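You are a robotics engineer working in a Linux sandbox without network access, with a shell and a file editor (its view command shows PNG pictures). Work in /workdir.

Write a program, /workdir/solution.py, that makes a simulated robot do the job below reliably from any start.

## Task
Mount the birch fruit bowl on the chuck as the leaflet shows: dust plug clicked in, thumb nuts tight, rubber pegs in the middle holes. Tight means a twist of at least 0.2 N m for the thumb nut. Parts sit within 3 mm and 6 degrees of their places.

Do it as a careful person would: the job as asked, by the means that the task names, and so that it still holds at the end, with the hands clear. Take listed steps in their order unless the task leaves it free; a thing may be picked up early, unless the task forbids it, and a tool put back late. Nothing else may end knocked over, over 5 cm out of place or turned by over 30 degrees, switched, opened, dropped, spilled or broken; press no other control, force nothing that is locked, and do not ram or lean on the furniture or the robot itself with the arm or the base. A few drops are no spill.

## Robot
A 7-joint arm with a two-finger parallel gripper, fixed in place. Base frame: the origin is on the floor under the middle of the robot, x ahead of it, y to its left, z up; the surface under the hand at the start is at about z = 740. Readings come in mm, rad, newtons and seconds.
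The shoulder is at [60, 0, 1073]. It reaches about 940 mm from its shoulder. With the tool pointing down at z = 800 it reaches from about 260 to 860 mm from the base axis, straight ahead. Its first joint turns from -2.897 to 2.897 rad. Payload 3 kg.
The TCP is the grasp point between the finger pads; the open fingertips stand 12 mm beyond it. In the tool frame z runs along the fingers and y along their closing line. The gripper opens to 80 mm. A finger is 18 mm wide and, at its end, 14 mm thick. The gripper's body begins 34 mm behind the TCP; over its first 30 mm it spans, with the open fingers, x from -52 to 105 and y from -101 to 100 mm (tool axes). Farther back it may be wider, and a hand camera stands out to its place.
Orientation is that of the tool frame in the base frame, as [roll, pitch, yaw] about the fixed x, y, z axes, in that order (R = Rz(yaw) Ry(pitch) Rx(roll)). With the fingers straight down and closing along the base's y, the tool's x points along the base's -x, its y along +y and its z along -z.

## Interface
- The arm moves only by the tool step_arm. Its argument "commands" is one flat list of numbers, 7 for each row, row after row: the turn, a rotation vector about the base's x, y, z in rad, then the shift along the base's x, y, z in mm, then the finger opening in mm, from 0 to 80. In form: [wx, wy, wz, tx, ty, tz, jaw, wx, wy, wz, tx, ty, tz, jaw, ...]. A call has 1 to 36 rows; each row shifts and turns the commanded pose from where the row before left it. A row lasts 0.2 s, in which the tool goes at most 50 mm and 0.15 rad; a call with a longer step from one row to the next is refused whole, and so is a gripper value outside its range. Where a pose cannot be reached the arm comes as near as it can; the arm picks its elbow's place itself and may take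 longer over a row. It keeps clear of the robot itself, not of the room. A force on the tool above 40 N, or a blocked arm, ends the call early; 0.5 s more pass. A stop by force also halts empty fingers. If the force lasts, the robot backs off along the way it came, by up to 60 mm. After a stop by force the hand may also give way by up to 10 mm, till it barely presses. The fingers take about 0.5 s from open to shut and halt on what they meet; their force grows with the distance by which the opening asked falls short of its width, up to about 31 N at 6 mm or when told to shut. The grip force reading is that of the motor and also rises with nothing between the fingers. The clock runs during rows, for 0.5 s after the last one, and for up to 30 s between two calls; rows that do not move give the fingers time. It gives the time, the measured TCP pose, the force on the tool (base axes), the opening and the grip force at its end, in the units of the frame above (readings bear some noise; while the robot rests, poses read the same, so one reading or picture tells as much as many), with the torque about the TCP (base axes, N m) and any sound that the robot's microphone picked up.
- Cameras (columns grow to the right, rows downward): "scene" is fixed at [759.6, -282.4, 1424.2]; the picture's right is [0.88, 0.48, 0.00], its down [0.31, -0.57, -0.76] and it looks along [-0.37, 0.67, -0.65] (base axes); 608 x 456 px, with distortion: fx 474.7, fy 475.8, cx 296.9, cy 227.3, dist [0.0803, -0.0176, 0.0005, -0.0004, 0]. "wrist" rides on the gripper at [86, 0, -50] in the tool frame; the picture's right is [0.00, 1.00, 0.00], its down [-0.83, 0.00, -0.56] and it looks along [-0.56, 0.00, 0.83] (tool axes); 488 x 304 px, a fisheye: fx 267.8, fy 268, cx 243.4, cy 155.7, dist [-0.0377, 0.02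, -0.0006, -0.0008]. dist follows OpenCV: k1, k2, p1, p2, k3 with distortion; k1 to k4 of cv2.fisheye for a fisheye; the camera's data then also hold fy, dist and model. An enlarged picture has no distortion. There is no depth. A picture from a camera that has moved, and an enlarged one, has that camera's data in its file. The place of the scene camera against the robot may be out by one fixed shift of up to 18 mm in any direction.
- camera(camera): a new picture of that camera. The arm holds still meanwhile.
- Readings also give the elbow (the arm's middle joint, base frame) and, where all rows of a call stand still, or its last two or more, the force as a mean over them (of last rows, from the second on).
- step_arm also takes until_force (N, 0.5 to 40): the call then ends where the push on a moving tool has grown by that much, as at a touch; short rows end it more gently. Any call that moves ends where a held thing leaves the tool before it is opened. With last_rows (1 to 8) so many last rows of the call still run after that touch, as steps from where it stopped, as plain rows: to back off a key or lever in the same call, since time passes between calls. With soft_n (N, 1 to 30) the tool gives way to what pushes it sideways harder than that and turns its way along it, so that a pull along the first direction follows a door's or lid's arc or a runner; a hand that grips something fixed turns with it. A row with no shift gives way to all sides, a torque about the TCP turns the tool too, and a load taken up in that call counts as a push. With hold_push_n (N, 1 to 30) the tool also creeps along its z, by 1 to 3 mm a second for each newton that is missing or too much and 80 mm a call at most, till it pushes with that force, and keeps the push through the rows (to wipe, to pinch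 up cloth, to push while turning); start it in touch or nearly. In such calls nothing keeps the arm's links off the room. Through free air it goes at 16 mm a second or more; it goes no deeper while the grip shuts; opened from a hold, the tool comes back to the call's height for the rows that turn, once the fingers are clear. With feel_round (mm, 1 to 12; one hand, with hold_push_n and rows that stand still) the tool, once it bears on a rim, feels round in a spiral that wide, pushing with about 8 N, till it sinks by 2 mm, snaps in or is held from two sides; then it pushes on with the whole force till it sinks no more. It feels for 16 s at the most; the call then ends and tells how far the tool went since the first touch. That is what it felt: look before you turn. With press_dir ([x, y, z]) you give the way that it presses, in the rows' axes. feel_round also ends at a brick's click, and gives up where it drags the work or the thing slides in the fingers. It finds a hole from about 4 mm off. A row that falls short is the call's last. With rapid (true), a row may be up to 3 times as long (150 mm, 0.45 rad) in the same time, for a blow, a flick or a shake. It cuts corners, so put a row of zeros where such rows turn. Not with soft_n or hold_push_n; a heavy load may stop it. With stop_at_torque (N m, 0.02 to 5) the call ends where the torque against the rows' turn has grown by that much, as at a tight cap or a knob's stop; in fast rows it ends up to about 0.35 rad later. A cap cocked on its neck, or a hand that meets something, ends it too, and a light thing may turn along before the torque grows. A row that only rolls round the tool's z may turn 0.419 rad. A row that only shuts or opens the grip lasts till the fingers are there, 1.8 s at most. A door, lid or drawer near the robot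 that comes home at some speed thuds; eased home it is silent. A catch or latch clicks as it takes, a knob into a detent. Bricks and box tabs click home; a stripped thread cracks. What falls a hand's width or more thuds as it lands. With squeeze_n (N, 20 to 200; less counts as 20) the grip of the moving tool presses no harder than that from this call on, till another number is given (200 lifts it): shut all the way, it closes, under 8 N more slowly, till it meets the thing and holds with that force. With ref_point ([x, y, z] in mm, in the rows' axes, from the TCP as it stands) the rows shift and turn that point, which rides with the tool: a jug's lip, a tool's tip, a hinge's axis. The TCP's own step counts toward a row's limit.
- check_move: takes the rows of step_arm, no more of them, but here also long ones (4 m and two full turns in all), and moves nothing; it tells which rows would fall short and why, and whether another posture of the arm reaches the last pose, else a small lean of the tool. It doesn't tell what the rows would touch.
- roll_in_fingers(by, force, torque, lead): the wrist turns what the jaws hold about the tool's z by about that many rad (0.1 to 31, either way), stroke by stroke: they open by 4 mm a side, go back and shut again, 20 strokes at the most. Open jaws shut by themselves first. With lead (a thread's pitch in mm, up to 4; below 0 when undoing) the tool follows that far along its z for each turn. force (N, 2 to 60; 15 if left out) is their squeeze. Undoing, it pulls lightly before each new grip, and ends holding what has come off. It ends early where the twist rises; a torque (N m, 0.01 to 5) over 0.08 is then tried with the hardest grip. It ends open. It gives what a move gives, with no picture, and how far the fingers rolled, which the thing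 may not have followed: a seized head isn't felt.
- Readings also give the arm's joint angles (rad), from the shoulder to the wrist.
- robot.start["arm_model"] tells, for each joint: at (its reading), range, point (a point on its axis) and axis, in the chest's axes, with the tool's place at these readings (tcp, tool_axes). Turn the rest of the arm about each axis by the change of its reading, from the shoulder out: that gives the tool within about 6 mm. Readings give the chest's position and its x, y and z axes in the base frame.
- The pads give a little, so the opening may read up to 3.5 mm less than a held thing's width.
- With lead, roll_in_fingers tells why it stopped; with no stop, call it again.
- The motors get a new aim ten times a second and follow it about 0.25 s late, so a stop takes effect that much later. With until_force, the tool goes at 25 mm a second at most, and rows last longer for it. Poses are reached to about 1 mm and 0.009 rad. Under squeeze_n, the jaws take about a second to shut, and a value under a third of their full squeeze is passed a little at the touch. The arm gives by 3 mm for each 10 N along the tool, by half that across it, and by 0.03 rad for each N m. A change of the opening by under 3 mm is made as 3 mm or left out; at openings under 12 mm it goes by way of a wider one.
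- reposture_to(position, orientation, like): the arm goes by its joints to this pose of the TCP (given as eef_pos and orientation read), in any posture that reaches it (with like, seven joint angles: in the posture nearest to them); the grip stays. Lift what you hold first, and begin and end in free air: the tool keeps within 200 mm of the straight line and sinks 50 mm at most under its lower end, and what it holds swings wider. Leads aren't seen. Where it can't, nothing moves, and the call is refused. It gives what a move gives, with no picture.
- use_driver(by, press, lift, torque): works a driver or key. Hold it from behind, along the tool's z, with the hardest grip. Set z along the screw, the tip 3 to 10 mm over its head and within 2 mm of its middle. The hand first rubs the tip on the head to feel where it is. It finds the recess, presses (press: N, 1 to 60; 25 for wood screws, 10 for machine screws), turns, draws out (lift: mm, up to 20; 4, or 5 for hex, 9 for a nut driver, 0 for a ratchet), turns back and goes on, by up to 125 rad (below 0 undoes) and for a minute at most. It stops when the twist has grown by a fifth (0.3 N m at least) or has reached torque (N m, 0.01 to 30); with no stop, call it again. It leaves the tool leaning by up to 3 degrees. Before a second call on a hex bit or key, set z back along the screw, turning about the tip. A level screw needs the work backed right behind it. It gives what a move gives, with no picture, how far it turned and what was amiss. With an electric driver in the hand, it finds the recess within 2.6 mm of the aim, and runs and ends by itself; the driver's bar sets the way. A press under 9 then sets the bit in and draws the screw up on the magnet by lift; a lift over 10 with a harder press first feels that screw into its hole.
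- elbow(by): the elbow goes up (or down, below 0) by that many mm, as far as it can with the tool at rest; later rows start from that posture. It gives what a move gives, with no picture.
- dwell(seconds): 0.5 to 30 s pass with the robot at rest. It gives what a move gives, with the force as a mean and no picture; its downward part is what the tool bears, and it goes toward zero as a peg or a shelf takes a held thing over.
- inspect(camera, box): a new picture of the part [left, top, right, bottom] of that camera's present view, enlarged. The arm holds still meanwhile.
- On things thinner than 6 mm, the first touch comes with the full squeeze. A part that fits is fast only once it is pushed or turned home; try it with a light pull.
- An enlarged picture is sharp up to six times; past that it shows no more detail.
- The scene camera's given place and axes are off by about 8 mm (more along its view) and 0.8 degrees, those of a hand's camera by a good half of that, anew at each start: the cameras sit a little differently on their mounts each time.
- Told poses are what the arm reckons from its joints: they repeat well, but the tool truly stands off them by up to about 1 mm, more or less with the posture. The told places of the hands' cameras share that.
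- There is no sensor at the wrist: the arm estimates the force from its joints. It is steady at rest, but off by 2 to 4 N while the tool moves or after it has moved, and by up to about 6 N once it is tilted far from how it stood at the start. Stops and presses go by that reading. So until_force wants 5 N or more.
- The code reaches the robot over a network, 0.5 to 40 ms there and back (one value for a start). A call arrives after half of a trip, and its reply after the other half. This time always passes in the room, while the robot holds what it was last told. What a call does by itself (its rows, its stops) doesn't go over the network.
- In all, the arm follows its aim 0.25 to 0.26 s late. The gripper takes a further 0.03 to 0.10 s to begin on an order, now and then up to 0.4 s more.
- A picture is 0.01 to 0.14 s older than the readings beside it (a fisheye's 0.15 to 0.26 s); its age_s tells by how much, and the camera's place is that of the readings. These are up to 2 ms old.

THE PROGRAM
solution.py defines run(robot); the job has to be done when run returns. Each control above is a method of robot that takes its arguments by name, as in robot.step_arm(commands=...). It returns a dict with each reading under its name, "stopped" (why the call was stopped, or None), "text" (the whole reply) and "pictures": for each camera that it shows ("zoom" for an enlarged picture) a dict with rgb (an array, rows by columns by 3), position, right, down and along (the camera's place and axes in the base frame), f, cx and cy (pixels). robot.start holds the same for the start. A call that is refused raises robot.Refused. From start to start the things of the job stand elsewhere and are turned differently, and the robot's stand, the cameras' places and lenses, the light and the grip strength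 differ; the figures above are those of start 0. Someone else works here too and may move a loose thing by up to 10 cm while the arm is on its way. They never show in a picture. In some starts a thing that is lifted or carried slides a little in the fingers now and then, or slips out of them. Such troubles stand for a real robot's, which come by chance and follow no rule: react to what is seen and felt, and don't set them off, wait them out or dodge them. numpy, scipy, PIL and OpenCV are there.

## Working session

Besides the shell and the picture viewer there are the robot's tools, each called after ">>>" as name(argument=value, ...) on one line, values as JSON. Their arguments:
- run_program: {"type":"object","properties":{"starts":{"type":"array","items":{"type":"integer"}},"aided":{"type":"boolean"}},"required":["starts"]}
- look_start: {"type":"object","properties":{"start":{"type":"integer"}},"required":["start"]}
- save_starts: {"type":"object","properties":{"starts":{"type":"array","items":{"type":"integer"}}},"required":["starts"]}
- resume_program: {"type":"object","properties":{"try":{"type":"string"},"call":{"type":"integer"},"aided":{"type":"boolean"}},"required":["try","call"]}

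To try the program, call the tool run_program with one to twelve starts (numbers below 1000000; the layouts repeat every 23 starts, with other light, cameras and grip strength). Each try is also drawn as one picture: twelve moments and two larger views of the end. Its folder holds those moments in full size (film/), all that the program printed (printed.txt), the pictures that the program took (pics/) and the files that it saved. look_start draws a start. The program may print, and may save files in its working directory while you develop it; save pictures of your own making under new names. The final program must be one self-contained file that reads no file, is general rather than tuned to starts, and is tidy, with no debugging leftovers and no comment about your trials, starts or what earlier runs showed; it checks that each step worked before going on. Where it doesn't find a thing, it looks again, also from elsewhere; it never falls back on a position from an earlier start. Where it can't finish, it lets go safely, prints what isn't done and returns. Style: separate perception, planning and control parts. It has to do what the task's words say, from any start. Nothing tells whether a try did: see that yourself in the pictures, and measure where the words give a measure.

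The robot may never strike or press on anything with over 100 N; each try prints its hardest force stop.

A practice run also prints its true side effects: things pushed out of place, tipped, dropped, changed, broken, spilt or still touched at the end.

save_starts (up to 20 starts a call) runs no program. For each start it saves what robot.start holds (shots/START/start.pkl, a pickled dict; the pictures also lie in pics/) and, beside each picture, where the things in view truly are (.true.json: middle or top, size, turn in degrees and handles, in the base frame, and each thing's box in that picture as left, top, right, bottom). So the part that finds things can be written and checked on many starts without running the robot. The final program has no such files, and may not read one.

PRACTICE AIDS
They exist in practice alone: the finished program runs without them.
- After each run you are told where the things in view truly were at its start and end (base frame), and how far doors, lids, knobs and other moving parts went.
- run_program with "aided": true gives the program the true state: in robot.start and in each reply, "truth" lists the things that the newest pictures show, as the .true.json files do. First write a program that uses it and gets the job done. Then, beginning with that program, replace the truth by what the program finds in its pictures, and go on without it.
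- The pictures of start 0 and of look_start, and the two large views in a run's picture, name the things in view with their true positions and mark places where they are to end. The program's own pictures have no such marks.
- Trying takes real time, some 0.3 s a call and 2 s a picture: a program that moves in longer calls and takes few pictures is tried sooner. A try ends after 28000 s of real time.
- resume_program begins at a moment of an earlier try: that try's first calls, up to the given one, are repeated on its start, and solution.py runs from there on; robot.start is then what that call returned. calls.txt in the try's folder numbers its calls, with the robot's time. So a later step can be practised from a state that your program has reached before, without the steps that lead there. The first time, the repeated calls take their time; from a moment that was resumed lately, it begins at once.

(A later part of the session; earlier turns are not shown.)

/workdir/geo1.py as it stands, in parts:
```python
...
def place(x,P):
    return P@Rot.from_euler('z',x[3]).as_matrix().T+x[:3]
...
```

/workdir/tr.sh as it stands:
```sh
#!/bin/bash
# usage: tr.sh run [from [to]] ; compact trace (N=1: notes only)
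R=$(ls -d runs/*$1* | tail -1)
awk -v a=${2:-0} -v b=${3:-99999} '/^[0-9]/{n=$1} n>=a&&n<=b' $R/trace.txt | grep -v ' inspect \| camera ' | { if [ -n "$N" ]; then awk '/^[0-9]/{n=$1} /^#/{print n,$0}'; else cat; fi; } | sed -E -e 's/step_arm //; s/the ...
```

```bash
cd /workdir
./sm.sh 032 | cut -c1-330; N=1 ./tr.sh 032_start73 85 120 | cut -c1-130; ./tr.sh 032_start73 104 119 | grep -v '^#' | cut -c1-210
```

```text
t70 [' [00000] '] aside 1 false 18 0.51 true 0.8 held 0.66 plug:. plate:.8>-0 .. nut:8>-0 8>-1 .2>0 peg:...7>-0 .... bowl:. thumb nut 0.96/0.68x2 [-0.33 0.17 2.89] [-0. -1. -0.]
t71 [' [00000] '] aside 61 false 41 0.66 true 0.79 held 0.71 plug:. plate:..22>0 . nut:.... peg:.8>0 ..6>0 7>1 7>1 . bowl:10>10 10>10 12>12 . # TRUTH rubber peg [607.0, 346.0, 748.0] 90
t72 [' [00000] '] aside 40 false 47 0.39 true 0.64 held 0.65 plug:. plate:9>1 .7>-1 8>-0 .7>-0 9>1 8>0 8>-0 7>-1 8>-0 8>-0 7>-1 21>0 21>-1 7>-1 8>-1 7>-1 8>-0 .8>-0 8>-0 8>-0 .7>-1 .7>-1 .21>-0 8>-0 .7>-1 8>-0 22>0 .22>0 7>-1 8>-0
t73 [' [00000] '] aside 1 false 15 0.47 true 0.74 held 0.95 plug:. # TRUTH jaw plate [566.0, -133.0, 814.0] 16
t74 [' [00000] '] aside 3 false 25 0.6 true 0.65 held 0.66 plug:. plate:..8>-1 9>0 nut:7>-1 8>-0 .. peg:7>-0 .7>-1 .5>-1 .6>-0 . bowl:11>11 12>12 .
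t75 [' [00000] '] aside 2 false 2 0.63 true 0.67 held 0.62 plug:2>-3 plate:...9>1 nut:.7>-1 .. peg:.6>0 .6>-1 8>0 7>-0 6>-0 5>-2 bowl:.
t76 [' [00000] '] aside 2 false 62 0.61 true 0.7 held 0.64 plug:. plate:.7>-1 9>1 . nut:..9>1 . peg:5>-1 7>-0 .8>0 8>0 ... bowl:.
t77 [' [00000] '] aside 0 false 56 0.58 true 0.65 held 0.68 plug:. plate:.22>7 7>-1 .8>0 nut:7>-1 8>-1 .9>0 peg:7>-1 6>0 2>0 6>0 8>0 ..6>-0 bowl:.
t78 [' [00000] '] aside 0 false 66 0.63 true 0.65 held 0.54 plug:. plate:.7>-1 .. nut:6>-1 .7>-1 8>-0 peg:.6>-0 6>-2 6>-1 7>-1 6>-1 6>-1 . bowl:.
t80 [' [00000] '] aside 2 false 51 0.64 true 0.7 held 0.64 plug:. plate:.8>-0 21>-1 8>0 nut:8>-0 .4>4 . peg:......6>0 . bowl:12>12 .
85 # CHUCK 0.99/0.58x1 [ 0.43 -0.24 0.07] 0
85 # PLACED dust plug 0.87/1.00x3 [ 0.99 -0.17 -0.01] lean 22 top 1.1
91 # CHUCK 1.00/0.54x1 [ 0.27 -0.01 -0.19] 0
91 # PLACED dust plug 0.84/1.00x3 [ 1.47 -0.12 -1.18] lean 45 top 1.68
91 # NEXT thumb nut [ 474. -158. 759.] 0.0 aside
93 # SIGHT thumb nut True [ 474.66 -158.1 759.04] 0.0 0.98/1.00x1
93 # PLAN c9 pitch 0.15 w 0.6 -> 0.15 w 1.0 lean 0.00 out 0 to [ 503. -305. 765.]
100 # LOWER short 2.9
102 # SIGHT thumb nut True [ 503.75 -305.55 758.8 ] 0.0 0.98/1.00x1
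102 # NEXT jaw plate [413. 58. 753.] 0.0 
104 # SIGHT jaw plate True [412.65 56.62 754.52] 0.0 0.88/0.95x1
104 # PLAN c42 pitch 0.00 w 0.6 -> 0.00 w -0.7 lean 0.00 out 0 to [615. -75. 842.]
109 # PRINT Trouble: the fingers did not shut on a jaw plate.
109 # NEXT jaw plate [413. 57. 755.] 0.0 
110 # SIGHT jaw plate True [413.2 57.17 754.78] 0.0 0.98/1.00x1
110 # PLAN c26 pitch 0.30 w 3.8 -> 0.30 w 2.5 lean 0.00 out 0 to [614. -74. 845.]
115 # PRINT Trouble: the arm stopped on its way: out of reach.
115 # PRINT Trouble: there is no free place on the table.
115 # PRINT Trouble: there is no free place on the table.
115 # PRINT Trouble: there is no free place on the table.
115 # PRINT Trouble: there is no free place on the table.
115 # PRINT Trouble: there is no free place on the table.
115 # PRINT Trouble: there is no free place on the table.
115 # PRINT Stopped: too many tries have failed. Not done: jaw plate,thumb nut,rubber peg,fruit bowl.
118 # TRUTH jaw plate [566.0,-133.0,814.0] 16
118 # TRUTH jaw plate [659.0,161.0,750.0] 0
118 # TRUTH jaw plate [718.0,334.0,750.0] 0
118 # TRUTH jaw plate [462.0,295.0,750.0] 0
118 # TRUTH rubber peg [495.0,-415.0,761.0] 0
118 # TRUTH rubber peg [495.0,-461.0,761.0] 0
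118 # TRUTH rubber peg [545.0,-415.0,761.0] 0
118 # TRUTH rubber peg [545.0,-461.0,761.0] 0
118 # TRUTH rubber peg [595.0,-415.0,761.0] 0
118 # TRUTH rubber peg [595.0,-461.0,761.0] 0
118 # TRUTH rubber peg [645.0,-415.0,761.0] 0
118 # TRUTH rubber peg [645.0,-461.0,761.0] 0
118 # TRUTH birch fruit bowl [610.0,-198.0,772.0] 0
118 # TRUTH dust plug [570.0,-30.0,820.0] 0
118 # TRUTH thumb nut [382.0,-173.0,752.0] 0
118 # TRUTH thumb nut [503.0,-306.0,752.0] 0
104 14r d=[-82.7,366.4,-4.8] j=36 -> t 171.5 [413.1,57.8,814.4] F [-2.1,-0.3,1.3] w 36.6 0.0 
106 8r d=[-0.5,-1.2,-53.9] j=36 {'until_force': 7.0} -> t 175.8 [412.8,56.7,760.7] F [-1.1,-0.1,-0.6] w 36.6 0.1 
107 6r d=[0.0,0.0,0.0] j=0 -> t 177.7 [412.7,56.7,760.7] F [-1.2,-0.2,-0.6] w 26.7 29.9 
108 2r d=[0.0,0.0,0.0] j=36 -> t 178.9 [412.7,56.7,760.7] F [-1.4,-0.4,-0.5] w 36.6 0.1 
109 5r d=[0.1,0.1,55.0] j=36 -> t 180.4 [412.4,56.5,815.2] F [-1.7,0.7,-1.5] w 36.6 0.0 
110 29r d=[-13.4,-11.7,-0.0] j=36 -> t 197.1 [399.8,44.3,815.4] F [-1.8,-2.3,0.4] w 36.6 0.0 
112 8r d=[12.2,11.6,-52.5] j=36 {'until_force': 7.0} -> t 201.6 [412.1,55.1,762.7] F [-1.4,-2.1,0.6] w 36.6 0.0 
113 6r d=[0.0,0.0,0.0] j=0 -> t 203.5 [412.0,55.0,762.8] F [-1.1,-2.6,0.7] w 21.7 30.8 
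114 3r d=[-0.0,0.9,12.1] j=0 -> t 204.7 [412.5,56.1,775.3] F [-0.7,-1.6,-2.8] w 21.7 30.7 
115 19r d=[201.3,-130.3,106.3] j=0 -> t 208.4 [580.6,-53.0,901.7] F [-1.9,-0.7,-2.7] w 21.7 30.4 ['out of reach,approached as far as the arm can: row 15 (row 15: joint 5,6 at its end (1 is at the shou
116 7r d=[0.0,0.0,-163.2] j=0 {'until_force': 7.0} -> t 210.9 [580.7,-53.5,866.5] F [-1.6,1.6,-3.4] w 21.7 30.9 ["stopped in row 2: FORCE"]
117 2r d=[0.0,0.0,0.0] j=38 -> t 212.1 [580.8,-53.5,866.6] F [-1.5,1.6,-0.7] w 37.8 0.0 
118 4r d=[0.0,0.0,80.0] j=38 -> t 213.0 [580.3,-52.8,907.0] F [-1.8,-0.8,-0.1] w 37.8 0.1 ['out of reach,approached as far as the arm can: row 2 (row 2: joint 5,6 at its end (1 is at the shoulder); sh
```

```bash
cd /workdir && ls && wc -l src/*.py && cat src/00_head.py src/10_base.py src/40_parts.py src/48_bench.py
```

```text
__pycache__
an.py
build.sh
dev.py
devlib.py
devrun.py
geo1.py
geo2.py
geo3.py
geo4.py
pics
pics.py
prog.py
runs
shots
sm.sh
snap.py
solution.py
src
start0
stub.py
t28.py
t30.py
t_b57.py
t_bias.py
t_bowl.py
t_cal.py
t_cal3.py
t_ch.py
t_det.py
t_groove.py
t_held.py
t_held2.py
t_lag.py
t_obs.py
t_peg.py
t_peg2.py
t_pl.py
t_pl2.py
t_pl3.py
t_plan.py
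t_plan2.py
t_reach.py
t_reach2.py
t_shine.py
t_shine2.py
t_sight.py
t_top.py
tmp
tr.sh
   16 src/00_head.py
  135 src/10_base.py
  230 src/30_view.py
  105 src/40_parts.py
  171 src/45_find.py
  195 src/48_bench.py
  305 src/50_plan.py
  101 src/60_arm.py
   81 src/65_scout.py
  321 src/70_job.py
 1660 total
"""Mounts the fruit bowl in the chuck's button jaws, in the order of the leaflet.

Lengths are in mm and angles in rad. Perception fits the outlines of the kit's
parts to pictures from the hand camera, planning picks grasps and routes that
keep clear of what has been seen, and control carries them out and checks them.
"""

import collections
import copy
import dataclasses
import itertools

import cv2
import numpy as np
from scipy.spatial import ConvexHull, cKDTree
from scipy.spatial.transform import Rotation
# ============================================================================
# Geometry
# ============================================================================

UP = np.array([0.0, 0.0, 1.0])
FINGERS_DOWN = np.diag([-1.0, 1.0, -1.0])
QUARTERS = np.arange(4) * np.pi / 2
SHOULDER = np.array([60.0, 0.0, 1073.0])


def wrap(angle, period=2 * np.pi):
    return (angle + period / 2) % period - period / 2


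def unit(vector):
    return vector / np.maximum(np.linalg.norm(vector, axis=-1, keepdims=True), 1e-9)


def turn(rotvec):
    return Rotation.from_rotvec(rotvec).as_matrix()


def polar(radius, angle, z=0.0):
    radius, angle, z = np.broadcast_arrays(radius, angle, z)
    return np.stack([radius * np.cos(angle), radius * np.sin(angle), z], axis=-1).astype(float)


def lattice(xs, ys=None):
    """A level grid of points, indexed by row (y) and column (x)."""
    return np.stack(np.broadcast_arrays(xs[None], (xs if ys is None else ys)[:, None], 0.0), axis=-1)


def bearing(vector):
    return float(np.arctan2(vector[1], vector[0]))


def angle_about(axis, start, end):
    return np.arctan2(np.sum(np.cross(start, end) * axis, axis=-1), np.sum(start * end, axis=-1))


def apart(a, b):
    """Level distance between points."""
    return np.linalg.norm((np.asarray(a) - np.asarray(b))[..., :2], axis=-1)


class Pose:
    """A rigid placement: position p in mm and rotation matrix R."""

    def __init__(self, p=(0.0, 0.0, 0.0), R=np.eye(3)):
        self.p, self.R = np.array(p, float), np.array(R, float)

    @classmethod
    def level(cls, p, yaw=0.0):
        return cls(p, turn(UP * yaw))

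    @classmethod
    def tool(cls, p, heading, pitch=0.0):
        """Fingers down, the camera looking along heading; pitch tips its view downward."""
        return cls(p, turn(UP * heading) @ turn([0.0, pitch, 0.0]) @ FINGERS_DOWN)

    def __matmul__(self, other):
        return Pose(self.p + self.R @ other.p, self.R @ other.R)

    def __call__(self, points):
        return np.asarray(points, float) @ self.R.T + self.p

    def inverse(self):
        return Pose(-self.R.T @ self.p, self.R.T)

    def moved(self, shift, rotvec=(0.0, 0.0, 0.0)):
        """Shifted, and turned about its own origin, both in the outer axes."""
        return Pose(self.p + shift, turn(rotvec) @ self.R)

    def raised(self, height):
        return Pose(self.p + UP * height, self.R)

    def turn_to(self, other):
        return Rotation.from_matrix(other.R @ self.R.T).as_rotvec()

    @property
    def yaw(self):
        return bearing(self.R[:, 0])

    @property
    def heading(self):
        return wrap(bearing(self.R[:, 1]) - np.pi / 2)

    @property
    def lean(self):
        return float(np.arccos(np.clip(self.R[2, 2], -1.0, 1.0)))


def ring(radius, z, centre=(0.0, 0.0), count=48):
    return polar(radius, np.arange(count) * 2 * np.pi / count, z) + [centre[0], centre[1], 0.0]


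def lathe(*profile, count=48):
    return np.concatenate([ring(radius, z, count=count) for radius, z in profile])


def box(xs, ys, zs):
    return np.array(list(itertools.product(xs, ys, zs)), float)


def grown(points, margin):
    """Corners whose hull holds the points with a margin (one value, or one for each axis)."""
    return (np.reshape(points, (-1, 1, 3)) + box(*[(-1, 1)] * 3) * margin).reshape(-1, 3)


class Solid:
    """The convex hull of some points."""

    def __init__(self, points):
        hull = ConvexHull(points)
        self.corners, self.faces = hull.points[hull.vertices], hull.points[hull.simplices]
        self.planes = np.unique(hull.equations.round(3), axis=0)

    def distance(self, points):
        """How far the points are outside, at least; below 0 inside."""
        return (points @ self.planes[:, :3].T + self.planes[:, 3]).max(axis=-1)

    def skin(self, spacing=4.0):
        """Points all over the surface."""
        points = []
        for face in self.faces:
            count = int(np.linalg.norm(np.ptp(face, axis=0)) / spacing) + 1
            i, j = np.triu_indices(count + 1)
            points.append(np.column_stack([i, j - i, count - j]) / count @ face)
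        points = np.concatenate(points)
        return points[np.unique((points / spacing).round(), axis=0, return_index=True)[1]]


def drum(radius, bottom, top, centre=(0.0, 0.0)):
    return Solid(lathe((radius, bottom), (radius, top), count=16) + [centre[0], centre[1], 0.0])

# ============================================================================
# Perception: the kit (z = 0 where a part rests; on the chuck, at the jaws' top)
# ============================================================================

BRIGHT, DARK = (0.33, 0.34, 0.33), (-0.5, -0.4, -0.1)
RED, YELLOW = (1.0, -0.7, -0.3), (0.7, 0.3, -1.0)
WOOD = ((0.35, 0.9), 0.25)

LEAFLET_HEIGHT, LEAFLET_BORDER = 310.0, 35.0
JAW_HEIGHT, BORE_TOP = 82.0, -4.0
STUD_RADIUS, STUD_TOP, DOWEL_RADIUS = 38.0, 23.0, 81.3
PLATE_TOP, PLATE_RADIUS, PEG_RING = 8.0, 126.6, 103.9
PLUG_TOP, PLUG_SNAP = 25.6, 6.4
NUT_THREAD = 6.0
RACK_HEIGHT, RACK_BORDER = 15.0, (15.0, 28.0)
LUG = np.array([64.8, 0.0, 21.0])
LUG_SOLID = box((55.4, 74.2), (-11.0, 11.0), (PLATE_TOP, LUG[2]))
PLATE_HOLES = np.vstack([[STUD_RADIUS, 0, 0], [DOWEL_RADIUS, 0, 0],
                         *(polar([88.8, PEG_RING, 118.0], side * np.pi / 8) for side in (-1, 1))])
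JAWS = [Pose.level((0, 0, 0), angle) for angle in QUARTERS]


def sector(z, count=40, inner=21.0, outer=PLATE_RADIUS, inset=1.0):
    """The edge of a quarter of a ring, as of a jaw plate."""
    def arc(radius, count):
        half = np.pi / 4 - np.arcsin(inset / radius)
        return polar(radius, np.linspace(-half, half, count), z)
    return np.vstack([arc(outer, count), arc(inner, int(count * inner / outer) + 2)[::-1]])


CHUCK = Shape(DARK, [jaw(box((20.15, 88.15), (-11.95, 11.95), (BORE_TOP, 0))) for jaw in JAWS],
              span=(-0.01, 1.0), spacing=1.5)
PLUG = Shape(RED, [lathe((10.0, 0), (10.0, 8.4)),
                   lathe((13.25, 8.4), (14.1, 9.2), (14.1, 24.4), (13.75, 25.2), (12.95, PLUG_TOP))], spacing=0.7)
NUT = Shape(YELLOW, [lathe((8.0, 0), (8.0, 14.1)),
                     lathe((12.8, 14.1), (12.8, 24.1), (12.1, 24.8), (10.8, 25.4))],
            rims=[(ring(3.2, 25.4), -1), (ring(3.2, 0.0)[::-1], -1)], spacing=0.7)
PEG = Shape(DARK, [lathe((8.55, 0), (8.55, 13.1), (6.45, 18.65), (5.85, 19.25))], spacing=0.5)
BOWL = Shape(YELLOW, [lathe((93.2, 0), (93.6, 5), (93.3, 10), (91.5, 17), (87.7, 25), (81.7, 33), (72.2, 40), (53, 46), count=96),
                      lathe((25, 45), (25, 64))], spacing=2.5)
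PLATE = Shape(BRIGHT, [np.vstack([sector(0.0), sector(PLATE_TOP)])], shine=0.4, rims=[
    (sector(PLATE_TOP), 1), *((ring(3.1, PLATE_TOP, hole, 24), -1) for hole in PLATE_HOLES),
    *((sector(PLATE_TOP, 30, groove - 0.45, groove + 0.45, 4.7), -1) for groove in (96.5, 111.1))])

CHUCK_BULK = [drum(60.0, -JAW_HEIGHT, BORE_TOP)] + [solid for jaw in JAWS for solid in (
    Solid(jaw(box((20, 88), (-12, 12), (-22, 0)))),
    drum(3.0, 0.0, STUD_TOP, jaw([STUD_RADIUS, 0, 0])), drum(3.0, 0.0, PLATE_TOP, jaw([DOWEL_RADIUS, 0, 0])))]


@dataclasses.dataclass(eq=False)
class Kind:
    """A kind of part: how it looks, how it is held and where it goes."""

    name: str
    shape: Shape
    colour: object          # marks its colour in a plan view
    radius: float
    waist: float            # the height of its middle, as seen from above
    bulk: list              # convex solids that hold it
    pinch: tuple            # the point between the pads
    floor: float            # the fingertips stay above this height
    width: float            # between the pads
    seats: list             # its poses on the chuck
    mouth: float            # it may first touch this far above its seat
    proud: float = 0.0      # it rests this far above its seat till it is pressed or screwed home
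    stands_on: float = 0.0  # the height of its holder
    leans: tuple = (0.0, np.pi / 2, np.pi)  # the ways in which it can come to rest

    def __post_init__(self):
        self.skin = np.concatenate([solid.skin() for solid in self.bulk])
        self.body = np.concatenate(self.shape.solids)
        self.middle = np.array([self.pinch[0], 0.0, self.waist])


PLUGS = Kind(
    "dust plug", PLUG, lambda plan: plan.tint((-0.5, 0.22), 0.35), radius=14.1, waist=15.0,
    bulk=[drum(10.0, 0.0, 8.4), drum(14.1, 8.4, PLUG_TOP)], pinch=(0, 0, 20.0), floor=12.0, width=27.0,
    seats=[Pose((0, 0, 11.0 - PLUG_TOP))], mouth=10.6, proud=PLUG_SNAP)
PLATES = Kind(
    "jaw plate", PLATE, None, radius=60.0, waist=PLATE_TOP,
    bulk=[Solid(np.vstack([sector(0.0, 8), sector(PLATE_TOP, 8)])), Solid(LUG_SOLID)],
    pinch=(LUG[0], 0, 16.0), floor=10.0, width=20.5, seats=JAWS, mouth=STUD_TOP, leans=(0.0, 0.2))
NUTS = Kind(
    "thumb nut", NUT, lambda plan: plan.tint((0.45, 1.0), 0.58), radius=12.8, waist=15.0,
    bulk=[drum(8.0, 0.0, 14.1), drum(12.8, 14.1, 25.4)], pinch=(0, 0, 20.5), floor=11.0, width=24.7,
    seats=[Pose(jaw([STUD_RADIUS, 0, PLATE_TOP])) for jaw in JAWS], mouth=STUD_TOP - PLATE_TOP, proud=NUT_THREAD)
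PEGS = Kind(
    "rubber peg", PEG, lambda plan: 0.5 * plan.black() - 0.2 * plan.tint(*WOOD), radius=8.5, waist=9.0,
    bulk=[drum(4.0, -8.0, 0.0), drum(8.55, 0.0, 19.25)], pinch=(0, 0, 9.0), floor=3.0, width=16.0,
    seats=[Pose(polar(PEG_RING, angle, PLATE_TOP)) for angle in np.arange(1, 16, 2) * np.pi / 8],
    mouth=8.0, stands_on=RACK_HEIGHT)
BOWLS = Kind(
    "fruit bowl", BOWL, lambda plan: plan.tint(*WOOD), radius=94.0, waist=15.0,
    bulk=[Solid(lathe((94, 0), (92, 17), (82, 33), (72, 41), (54, 48), (25, 51), count=24)), drum(25.0, 50.0, 65.0)],
    pinch=(0, 0, 60.0), floor=54.0, width=50.0, seats=[Pose((0, 0, PLATE_TOP))], mouth=19.25, leans=(0.0, 0.15))
KINDS = (PLUGS, PLATES, NUTS, PEGS, BOWLS)


def fingers(opening):
    """The corners of the fingers' convex pieces, in the tool frame."""
    inner = opening / 2
    return [piece * [1, side, 1] for side in (-1, 1) for piece in (
        box((-9, 9), (inner, inner + 14), (-12, 12)),
        np.vstack([box((-10, 10), (inner + 3, inner + 16), (-8,)), box((-11, 11), (inner + 3, inner + 34), (-34,))]))]

# ============================================================================
# Perception: the map of the bench
# ============================================================================

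@dataclasses.dataclass(eq=False)
class Part:
    kind: Kind
    pose: Pose
    rested: bool = False    # it has been set aside, at a handy place

    @property
    def spot(self):
        return self.pose(self.kind.pinch)

    @property
    def middle(self):
        return self.pose(self.kind.middle)

    @property
    def bottom(self):
        return self.pose(self.kind.body)[:, 2].min()

    @property
    def upright(self):
        return self.pose.lean < 0.08

    @property
    def tipped(self):
        return 0.08 <= self.pose.lean < np.pi - 0.08

    def corners(self):
        return [self.pose(solid.corners) for solid in self.kind.bulk]

    def fit(self, view, spread, reach, blockers=(), pivot=None):
        own = [self.pose(LUG_SOLID)] if self.kind is PLATES else []
        return fit_shape(view, self.kind.shape, self.pose, spread, reach, [*blockers, *own], pivot or Pose(self.middle))


class Bench:
    """Where the chuck, the fixed things and the parts are, as last seen."""

    def __init__(self, chuck, leaflet):
        self.chuck, self.table = chuck, chuck.p[2] - JAW_HEIGHT
        self.loose, self.mounted = [], []
        self.fixtures, self.fixed_skin = [], np.zeros((0, 3))
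        self.footprints = []    # where there is known to be a table
        self.shunned = []       # tool poses at which something has gone wrong
        for solid in CHUCK_BULK:
            self.add_fixture(chuck(solid.corners))
        if leaflet is not None:
            self.add_fixture(grown(leaflet, 3.0))

    def add_fixture(self, corners):
        self.fixtures.append(corners)
        self.fixed_skin = np.vstack([self.fixed_skin, Solid(corners).skin()])
        self.footprints.append(corners[corners[:, 2] < self.table + 5])

    def add_rack(self):
        """Enters the block in which the pegs stand."""
        pegs = [peg.pose.p[:2] for peg in self.loose if peg.kind is PEGS and peg.upright]
        if len(pegs) >= 4:
            centre, sides, angle = cv2.minAreaRect(np.float32(pegs))
            x, y = np.divide(sides, 2) + np.take(RACK_BORDER, np.argsort(sides))
            self.add_fixture(Pose.level([*centre, self.table], np.radians(angle))(box((-x, x), (-y, y), (0, RACK_HEIGHT))))

    def others(self, part):
        return [other for other in self.loose + self.mounted if other is not part]

    def remove(self, part):
        self.loose, self.mounted = ([other for other in parts if other is not part] for parts in (self.loose, self.mounted))

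    def skin(self, without=None):
        """Points all over everything that stands on the bench."""
        return np.vstack([self.fixed_skin, *(part.pose(part.kind.skin) for part in self.others(without))])

    def blockers(self, height, without=None):
        """What of the known things rises above this height, and so can hide things there."""
        solids = self.fixtures + [corners for part in self.others(without) for corners in part.corners()]
        return [np.maximum(corners, [-np.inf, -np.inf, height]) for corners in solids if corners[:, 2].max() > height + 3]

    def ground(self, start, direction, without=None):
        """The first point of a sinking line that meets the table, a fixture or the top of a plate."""
        line = start + np.linspace(0.0, (self.table - start[2]) / direction[2], 200)[:, None] * direction
        plates = [part.pose(PLATES.skin) for part in self.others(without) if part.kind is PLATES]
        skin = np.vstack([self.fixed_skin, *plates])
        tree = cKDTree(skin)
        hits = line[tree.query(line, distance_upper_bound=3.0)[0] < 3.0]
        height = skin[tree.query_ball_point(hits[0], 4.0), 2].max() if len(hits) else self.table
        return start + direction * (height - start[2]) / direction[2]

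    def free_seats(self, kind):
        """Where parts of this kind are yet to be set down on the chuck, the farthest from the arm first."""
        seats = [Part(kind, self.chuck @ seat.raised(kind.proud)) for seat in kind.seats]
        return [seat.pose for seat in sorted(seats, key=lambda seat: -apart(seat.spot, SHOULDER))
                if all(apart(seat.spot, part.spot) > 10 for part in self.mounted if part.kind is kind)]

    def outstanding(self):
        """The kinds of part that are not all mounted, in the leaflet's order."""
        return [kind for kind in KINDS if self.free_seats(kind)]

    def missing(self, kind):
        return len(kind.seats) - sum(part.kind is kind for part in self.loose + self.mounted)

    def dressed(self, part, seats):
        """The bench as it will be with this part gone from its place, and ones like it at the seats."""
        future = copy.copy(self)
        future.remove(part)
        future.mounted += [Part(part.kind, seat) for seat in seats]
        return future

    def guesses(self, view, kind):
        """The places at which the picture may show a part of this kind, on the table or on top of the chuck."""
        find = plate_guesses if kind is PLATES else round_guesses
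        levels = ((self.table + kind.stands_on, BENCH_RADIUS), (self.chuck.p[2] + PLATE_TOP, PLATE_RADIUS + kind.radius))
        return [Part(kind, pose) for height, radius in levels
                for pose in find(view, kind, height, self.blockers(height + kind.waist), about=self.chuck.p, radius=radius)]

    def is_new(self, part):
        """Whether a part stands where none of its kind is known."""
        return all(np.linalg.norm(part.middle - other.middle) > 1.3 * part.kind.radius
                   for other in self.others(part) if other.kind is part.kind)

    def enter(self, part):
        self.loose.append(part)
        self.footprints.extend(part.corners())

    def lies(self, view, part):
        """The ways in which a part that shows at this place in the picture can rest on what is under it."""
        kind, ray = part.kind, unit(part.middle - view.camera.p)
        for lean in kind.leans:
            for direction in np.arange(12 if 0 < lean < np.pi else 1) * np.pi / 6:
                pose = Pose(R=turn(polar(lean, direction)) @ turn(UP * part.pose.yaw)) @ Pose(-kind.middle)
                lift = -UP * Part(kind, pose).bottom
                if direction == 0:
                    middle = self.ground(view.camera.p - lift, ray, part) + lift
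                yield Part(kind, pose.moved(middle))

    def sight(self, view, part, least):
        """Fits a loose part anew, however it lies. True if at least this share of its edges is seen."""
        kind, blockers = part.kind, self.blockers(part.middle[2], part)

        def merit(guess):
            tilt, swing = 0.15 * guess.tipped, 0.15 if guess.tipped or kind is PLATES else 0.0
            fit = guess.fit(view, [9.0, 9.0, kind.radius / 30 + 10 * tilt, tilt, tilt, swing], 9.0, blockers)
            return (fit.support - 0.1 * (not guess.upright)) * (fit.shown > 0.25), fit.pose

        support, pose = merit(part)
        if support < 0.8:
            guesses = self.lies(view, Part(kind, pose) if support > 0.3 else part)
            support, pose = max([(support, pose), *map(merit, guesses)], key=lambda found: found[0])
        if support >= least:
            part.pose = pose
        return support >= least

    def sight_seat(self, view, part, blockers):
        """The move that takes a part's seat from where the map has it to where this picture shows it.

        It is judged from the plates on the chuck, or else from the jaws. The
        plates have some play, so for a nut or peg only its own plate counts.
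        """
        plates = sorted((plate for plate in self.mounted if plate.kind is PLATES), key=lambda plate: apart(plate.spot, part.spot))
        rims = [((self.chuck.inverse() @ plate.pose)(rim), sign)
                for plate in plates[:1 if part.kind in (NUTS, PEGS) else 4] for rim, sign in PLATE.rims]
        shape = Shape(BRIGHT, rims=rims, shine=PLATE.shine) if plates else CHUCK
        blockers = [*blockers, *self.blockers(self.chuck.p[2] + (PLATE_TOP if plates else 0.0))]
        fit = fit_shape(view, shape, self.chuck, [1.5, 1.5, 1.0, 0, 0, 0.008], 3.0, blockers, Pose(part.spot))
        return fit.pose @ self.chuck.inverse() if fit.support > 0.5 and fit.shown > 0.08 else Pose()

    def sight_placed(self, view, part):
        """How a part that has been left on the chuck stands against it, perhaps high or tilted; None if it isn't seen."""
        error = self.sight_seat(view, part, [grown(corners, (0.5, 0.5, 2.0)) for corners in part.corners()])
        view = view.placed(error.inverse() @ view.camera)
        blockers, tilt = self.blockers(part.middle[2], part), 0.6 / part.kind.radius
        guesses = [Part(part.kind, part.pose.raised(height)) for height in (0.0, 5.0, -5.0)]
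        fits = [guess.fit(view, [0.6, 0.6, 4.0, tilt, tilt, 0.005], 3.0, blockers, guess.pose) for guess in guesses]
        fit = max(fits, key=lambda fit: fit.support)
        return fit.pose if fit.support > 0.45 and fit.shown > 0.3 else None


def sight_held(view, part, tool):
    """The pose of a part between the fingers, where it may have slid or swivelled; None if it isn't seen."""
    grip = Pose(part.spot, tool.R)

    def fit(sideways, along, swivel, spread, reach):
        pose = grip @ Pose((sideways, 0.0, along), turn([0.0, swivel, 0.0])) @ grip.inverse() @ part.pose
        return Part(part.kind, pose).fit(view, spread, reach, pivot=grip)

    best = fit(0.0, 0.0, 0.0, [1.0, 0.5, 1.0, 0.003, 0.005, 0.02], 2.5)
    rivals = [fit(0.0, 0.0, 0.0, [3.0, 0.5, 3.0, 0.01, 0.1, 0.03], 6.0)]
    if best.support < 0.8:
        starts = itertools.product((-2.0, 0.0, 2.0), (-1.5, 1.0, 3.5), np.linspace(-0.1, 0.1, 5))
        rivals += [fit(*start, [1.5, 0.7, 1.5, 0.005, 0.03, 0.02], 1.5) for start in starts]
    rival = max(rivals, key=lambda fit: fit.support)
    best = rival if rival.support > best.support + 0.05 else best
    return best.pose if best.support > 0.4 else None
```

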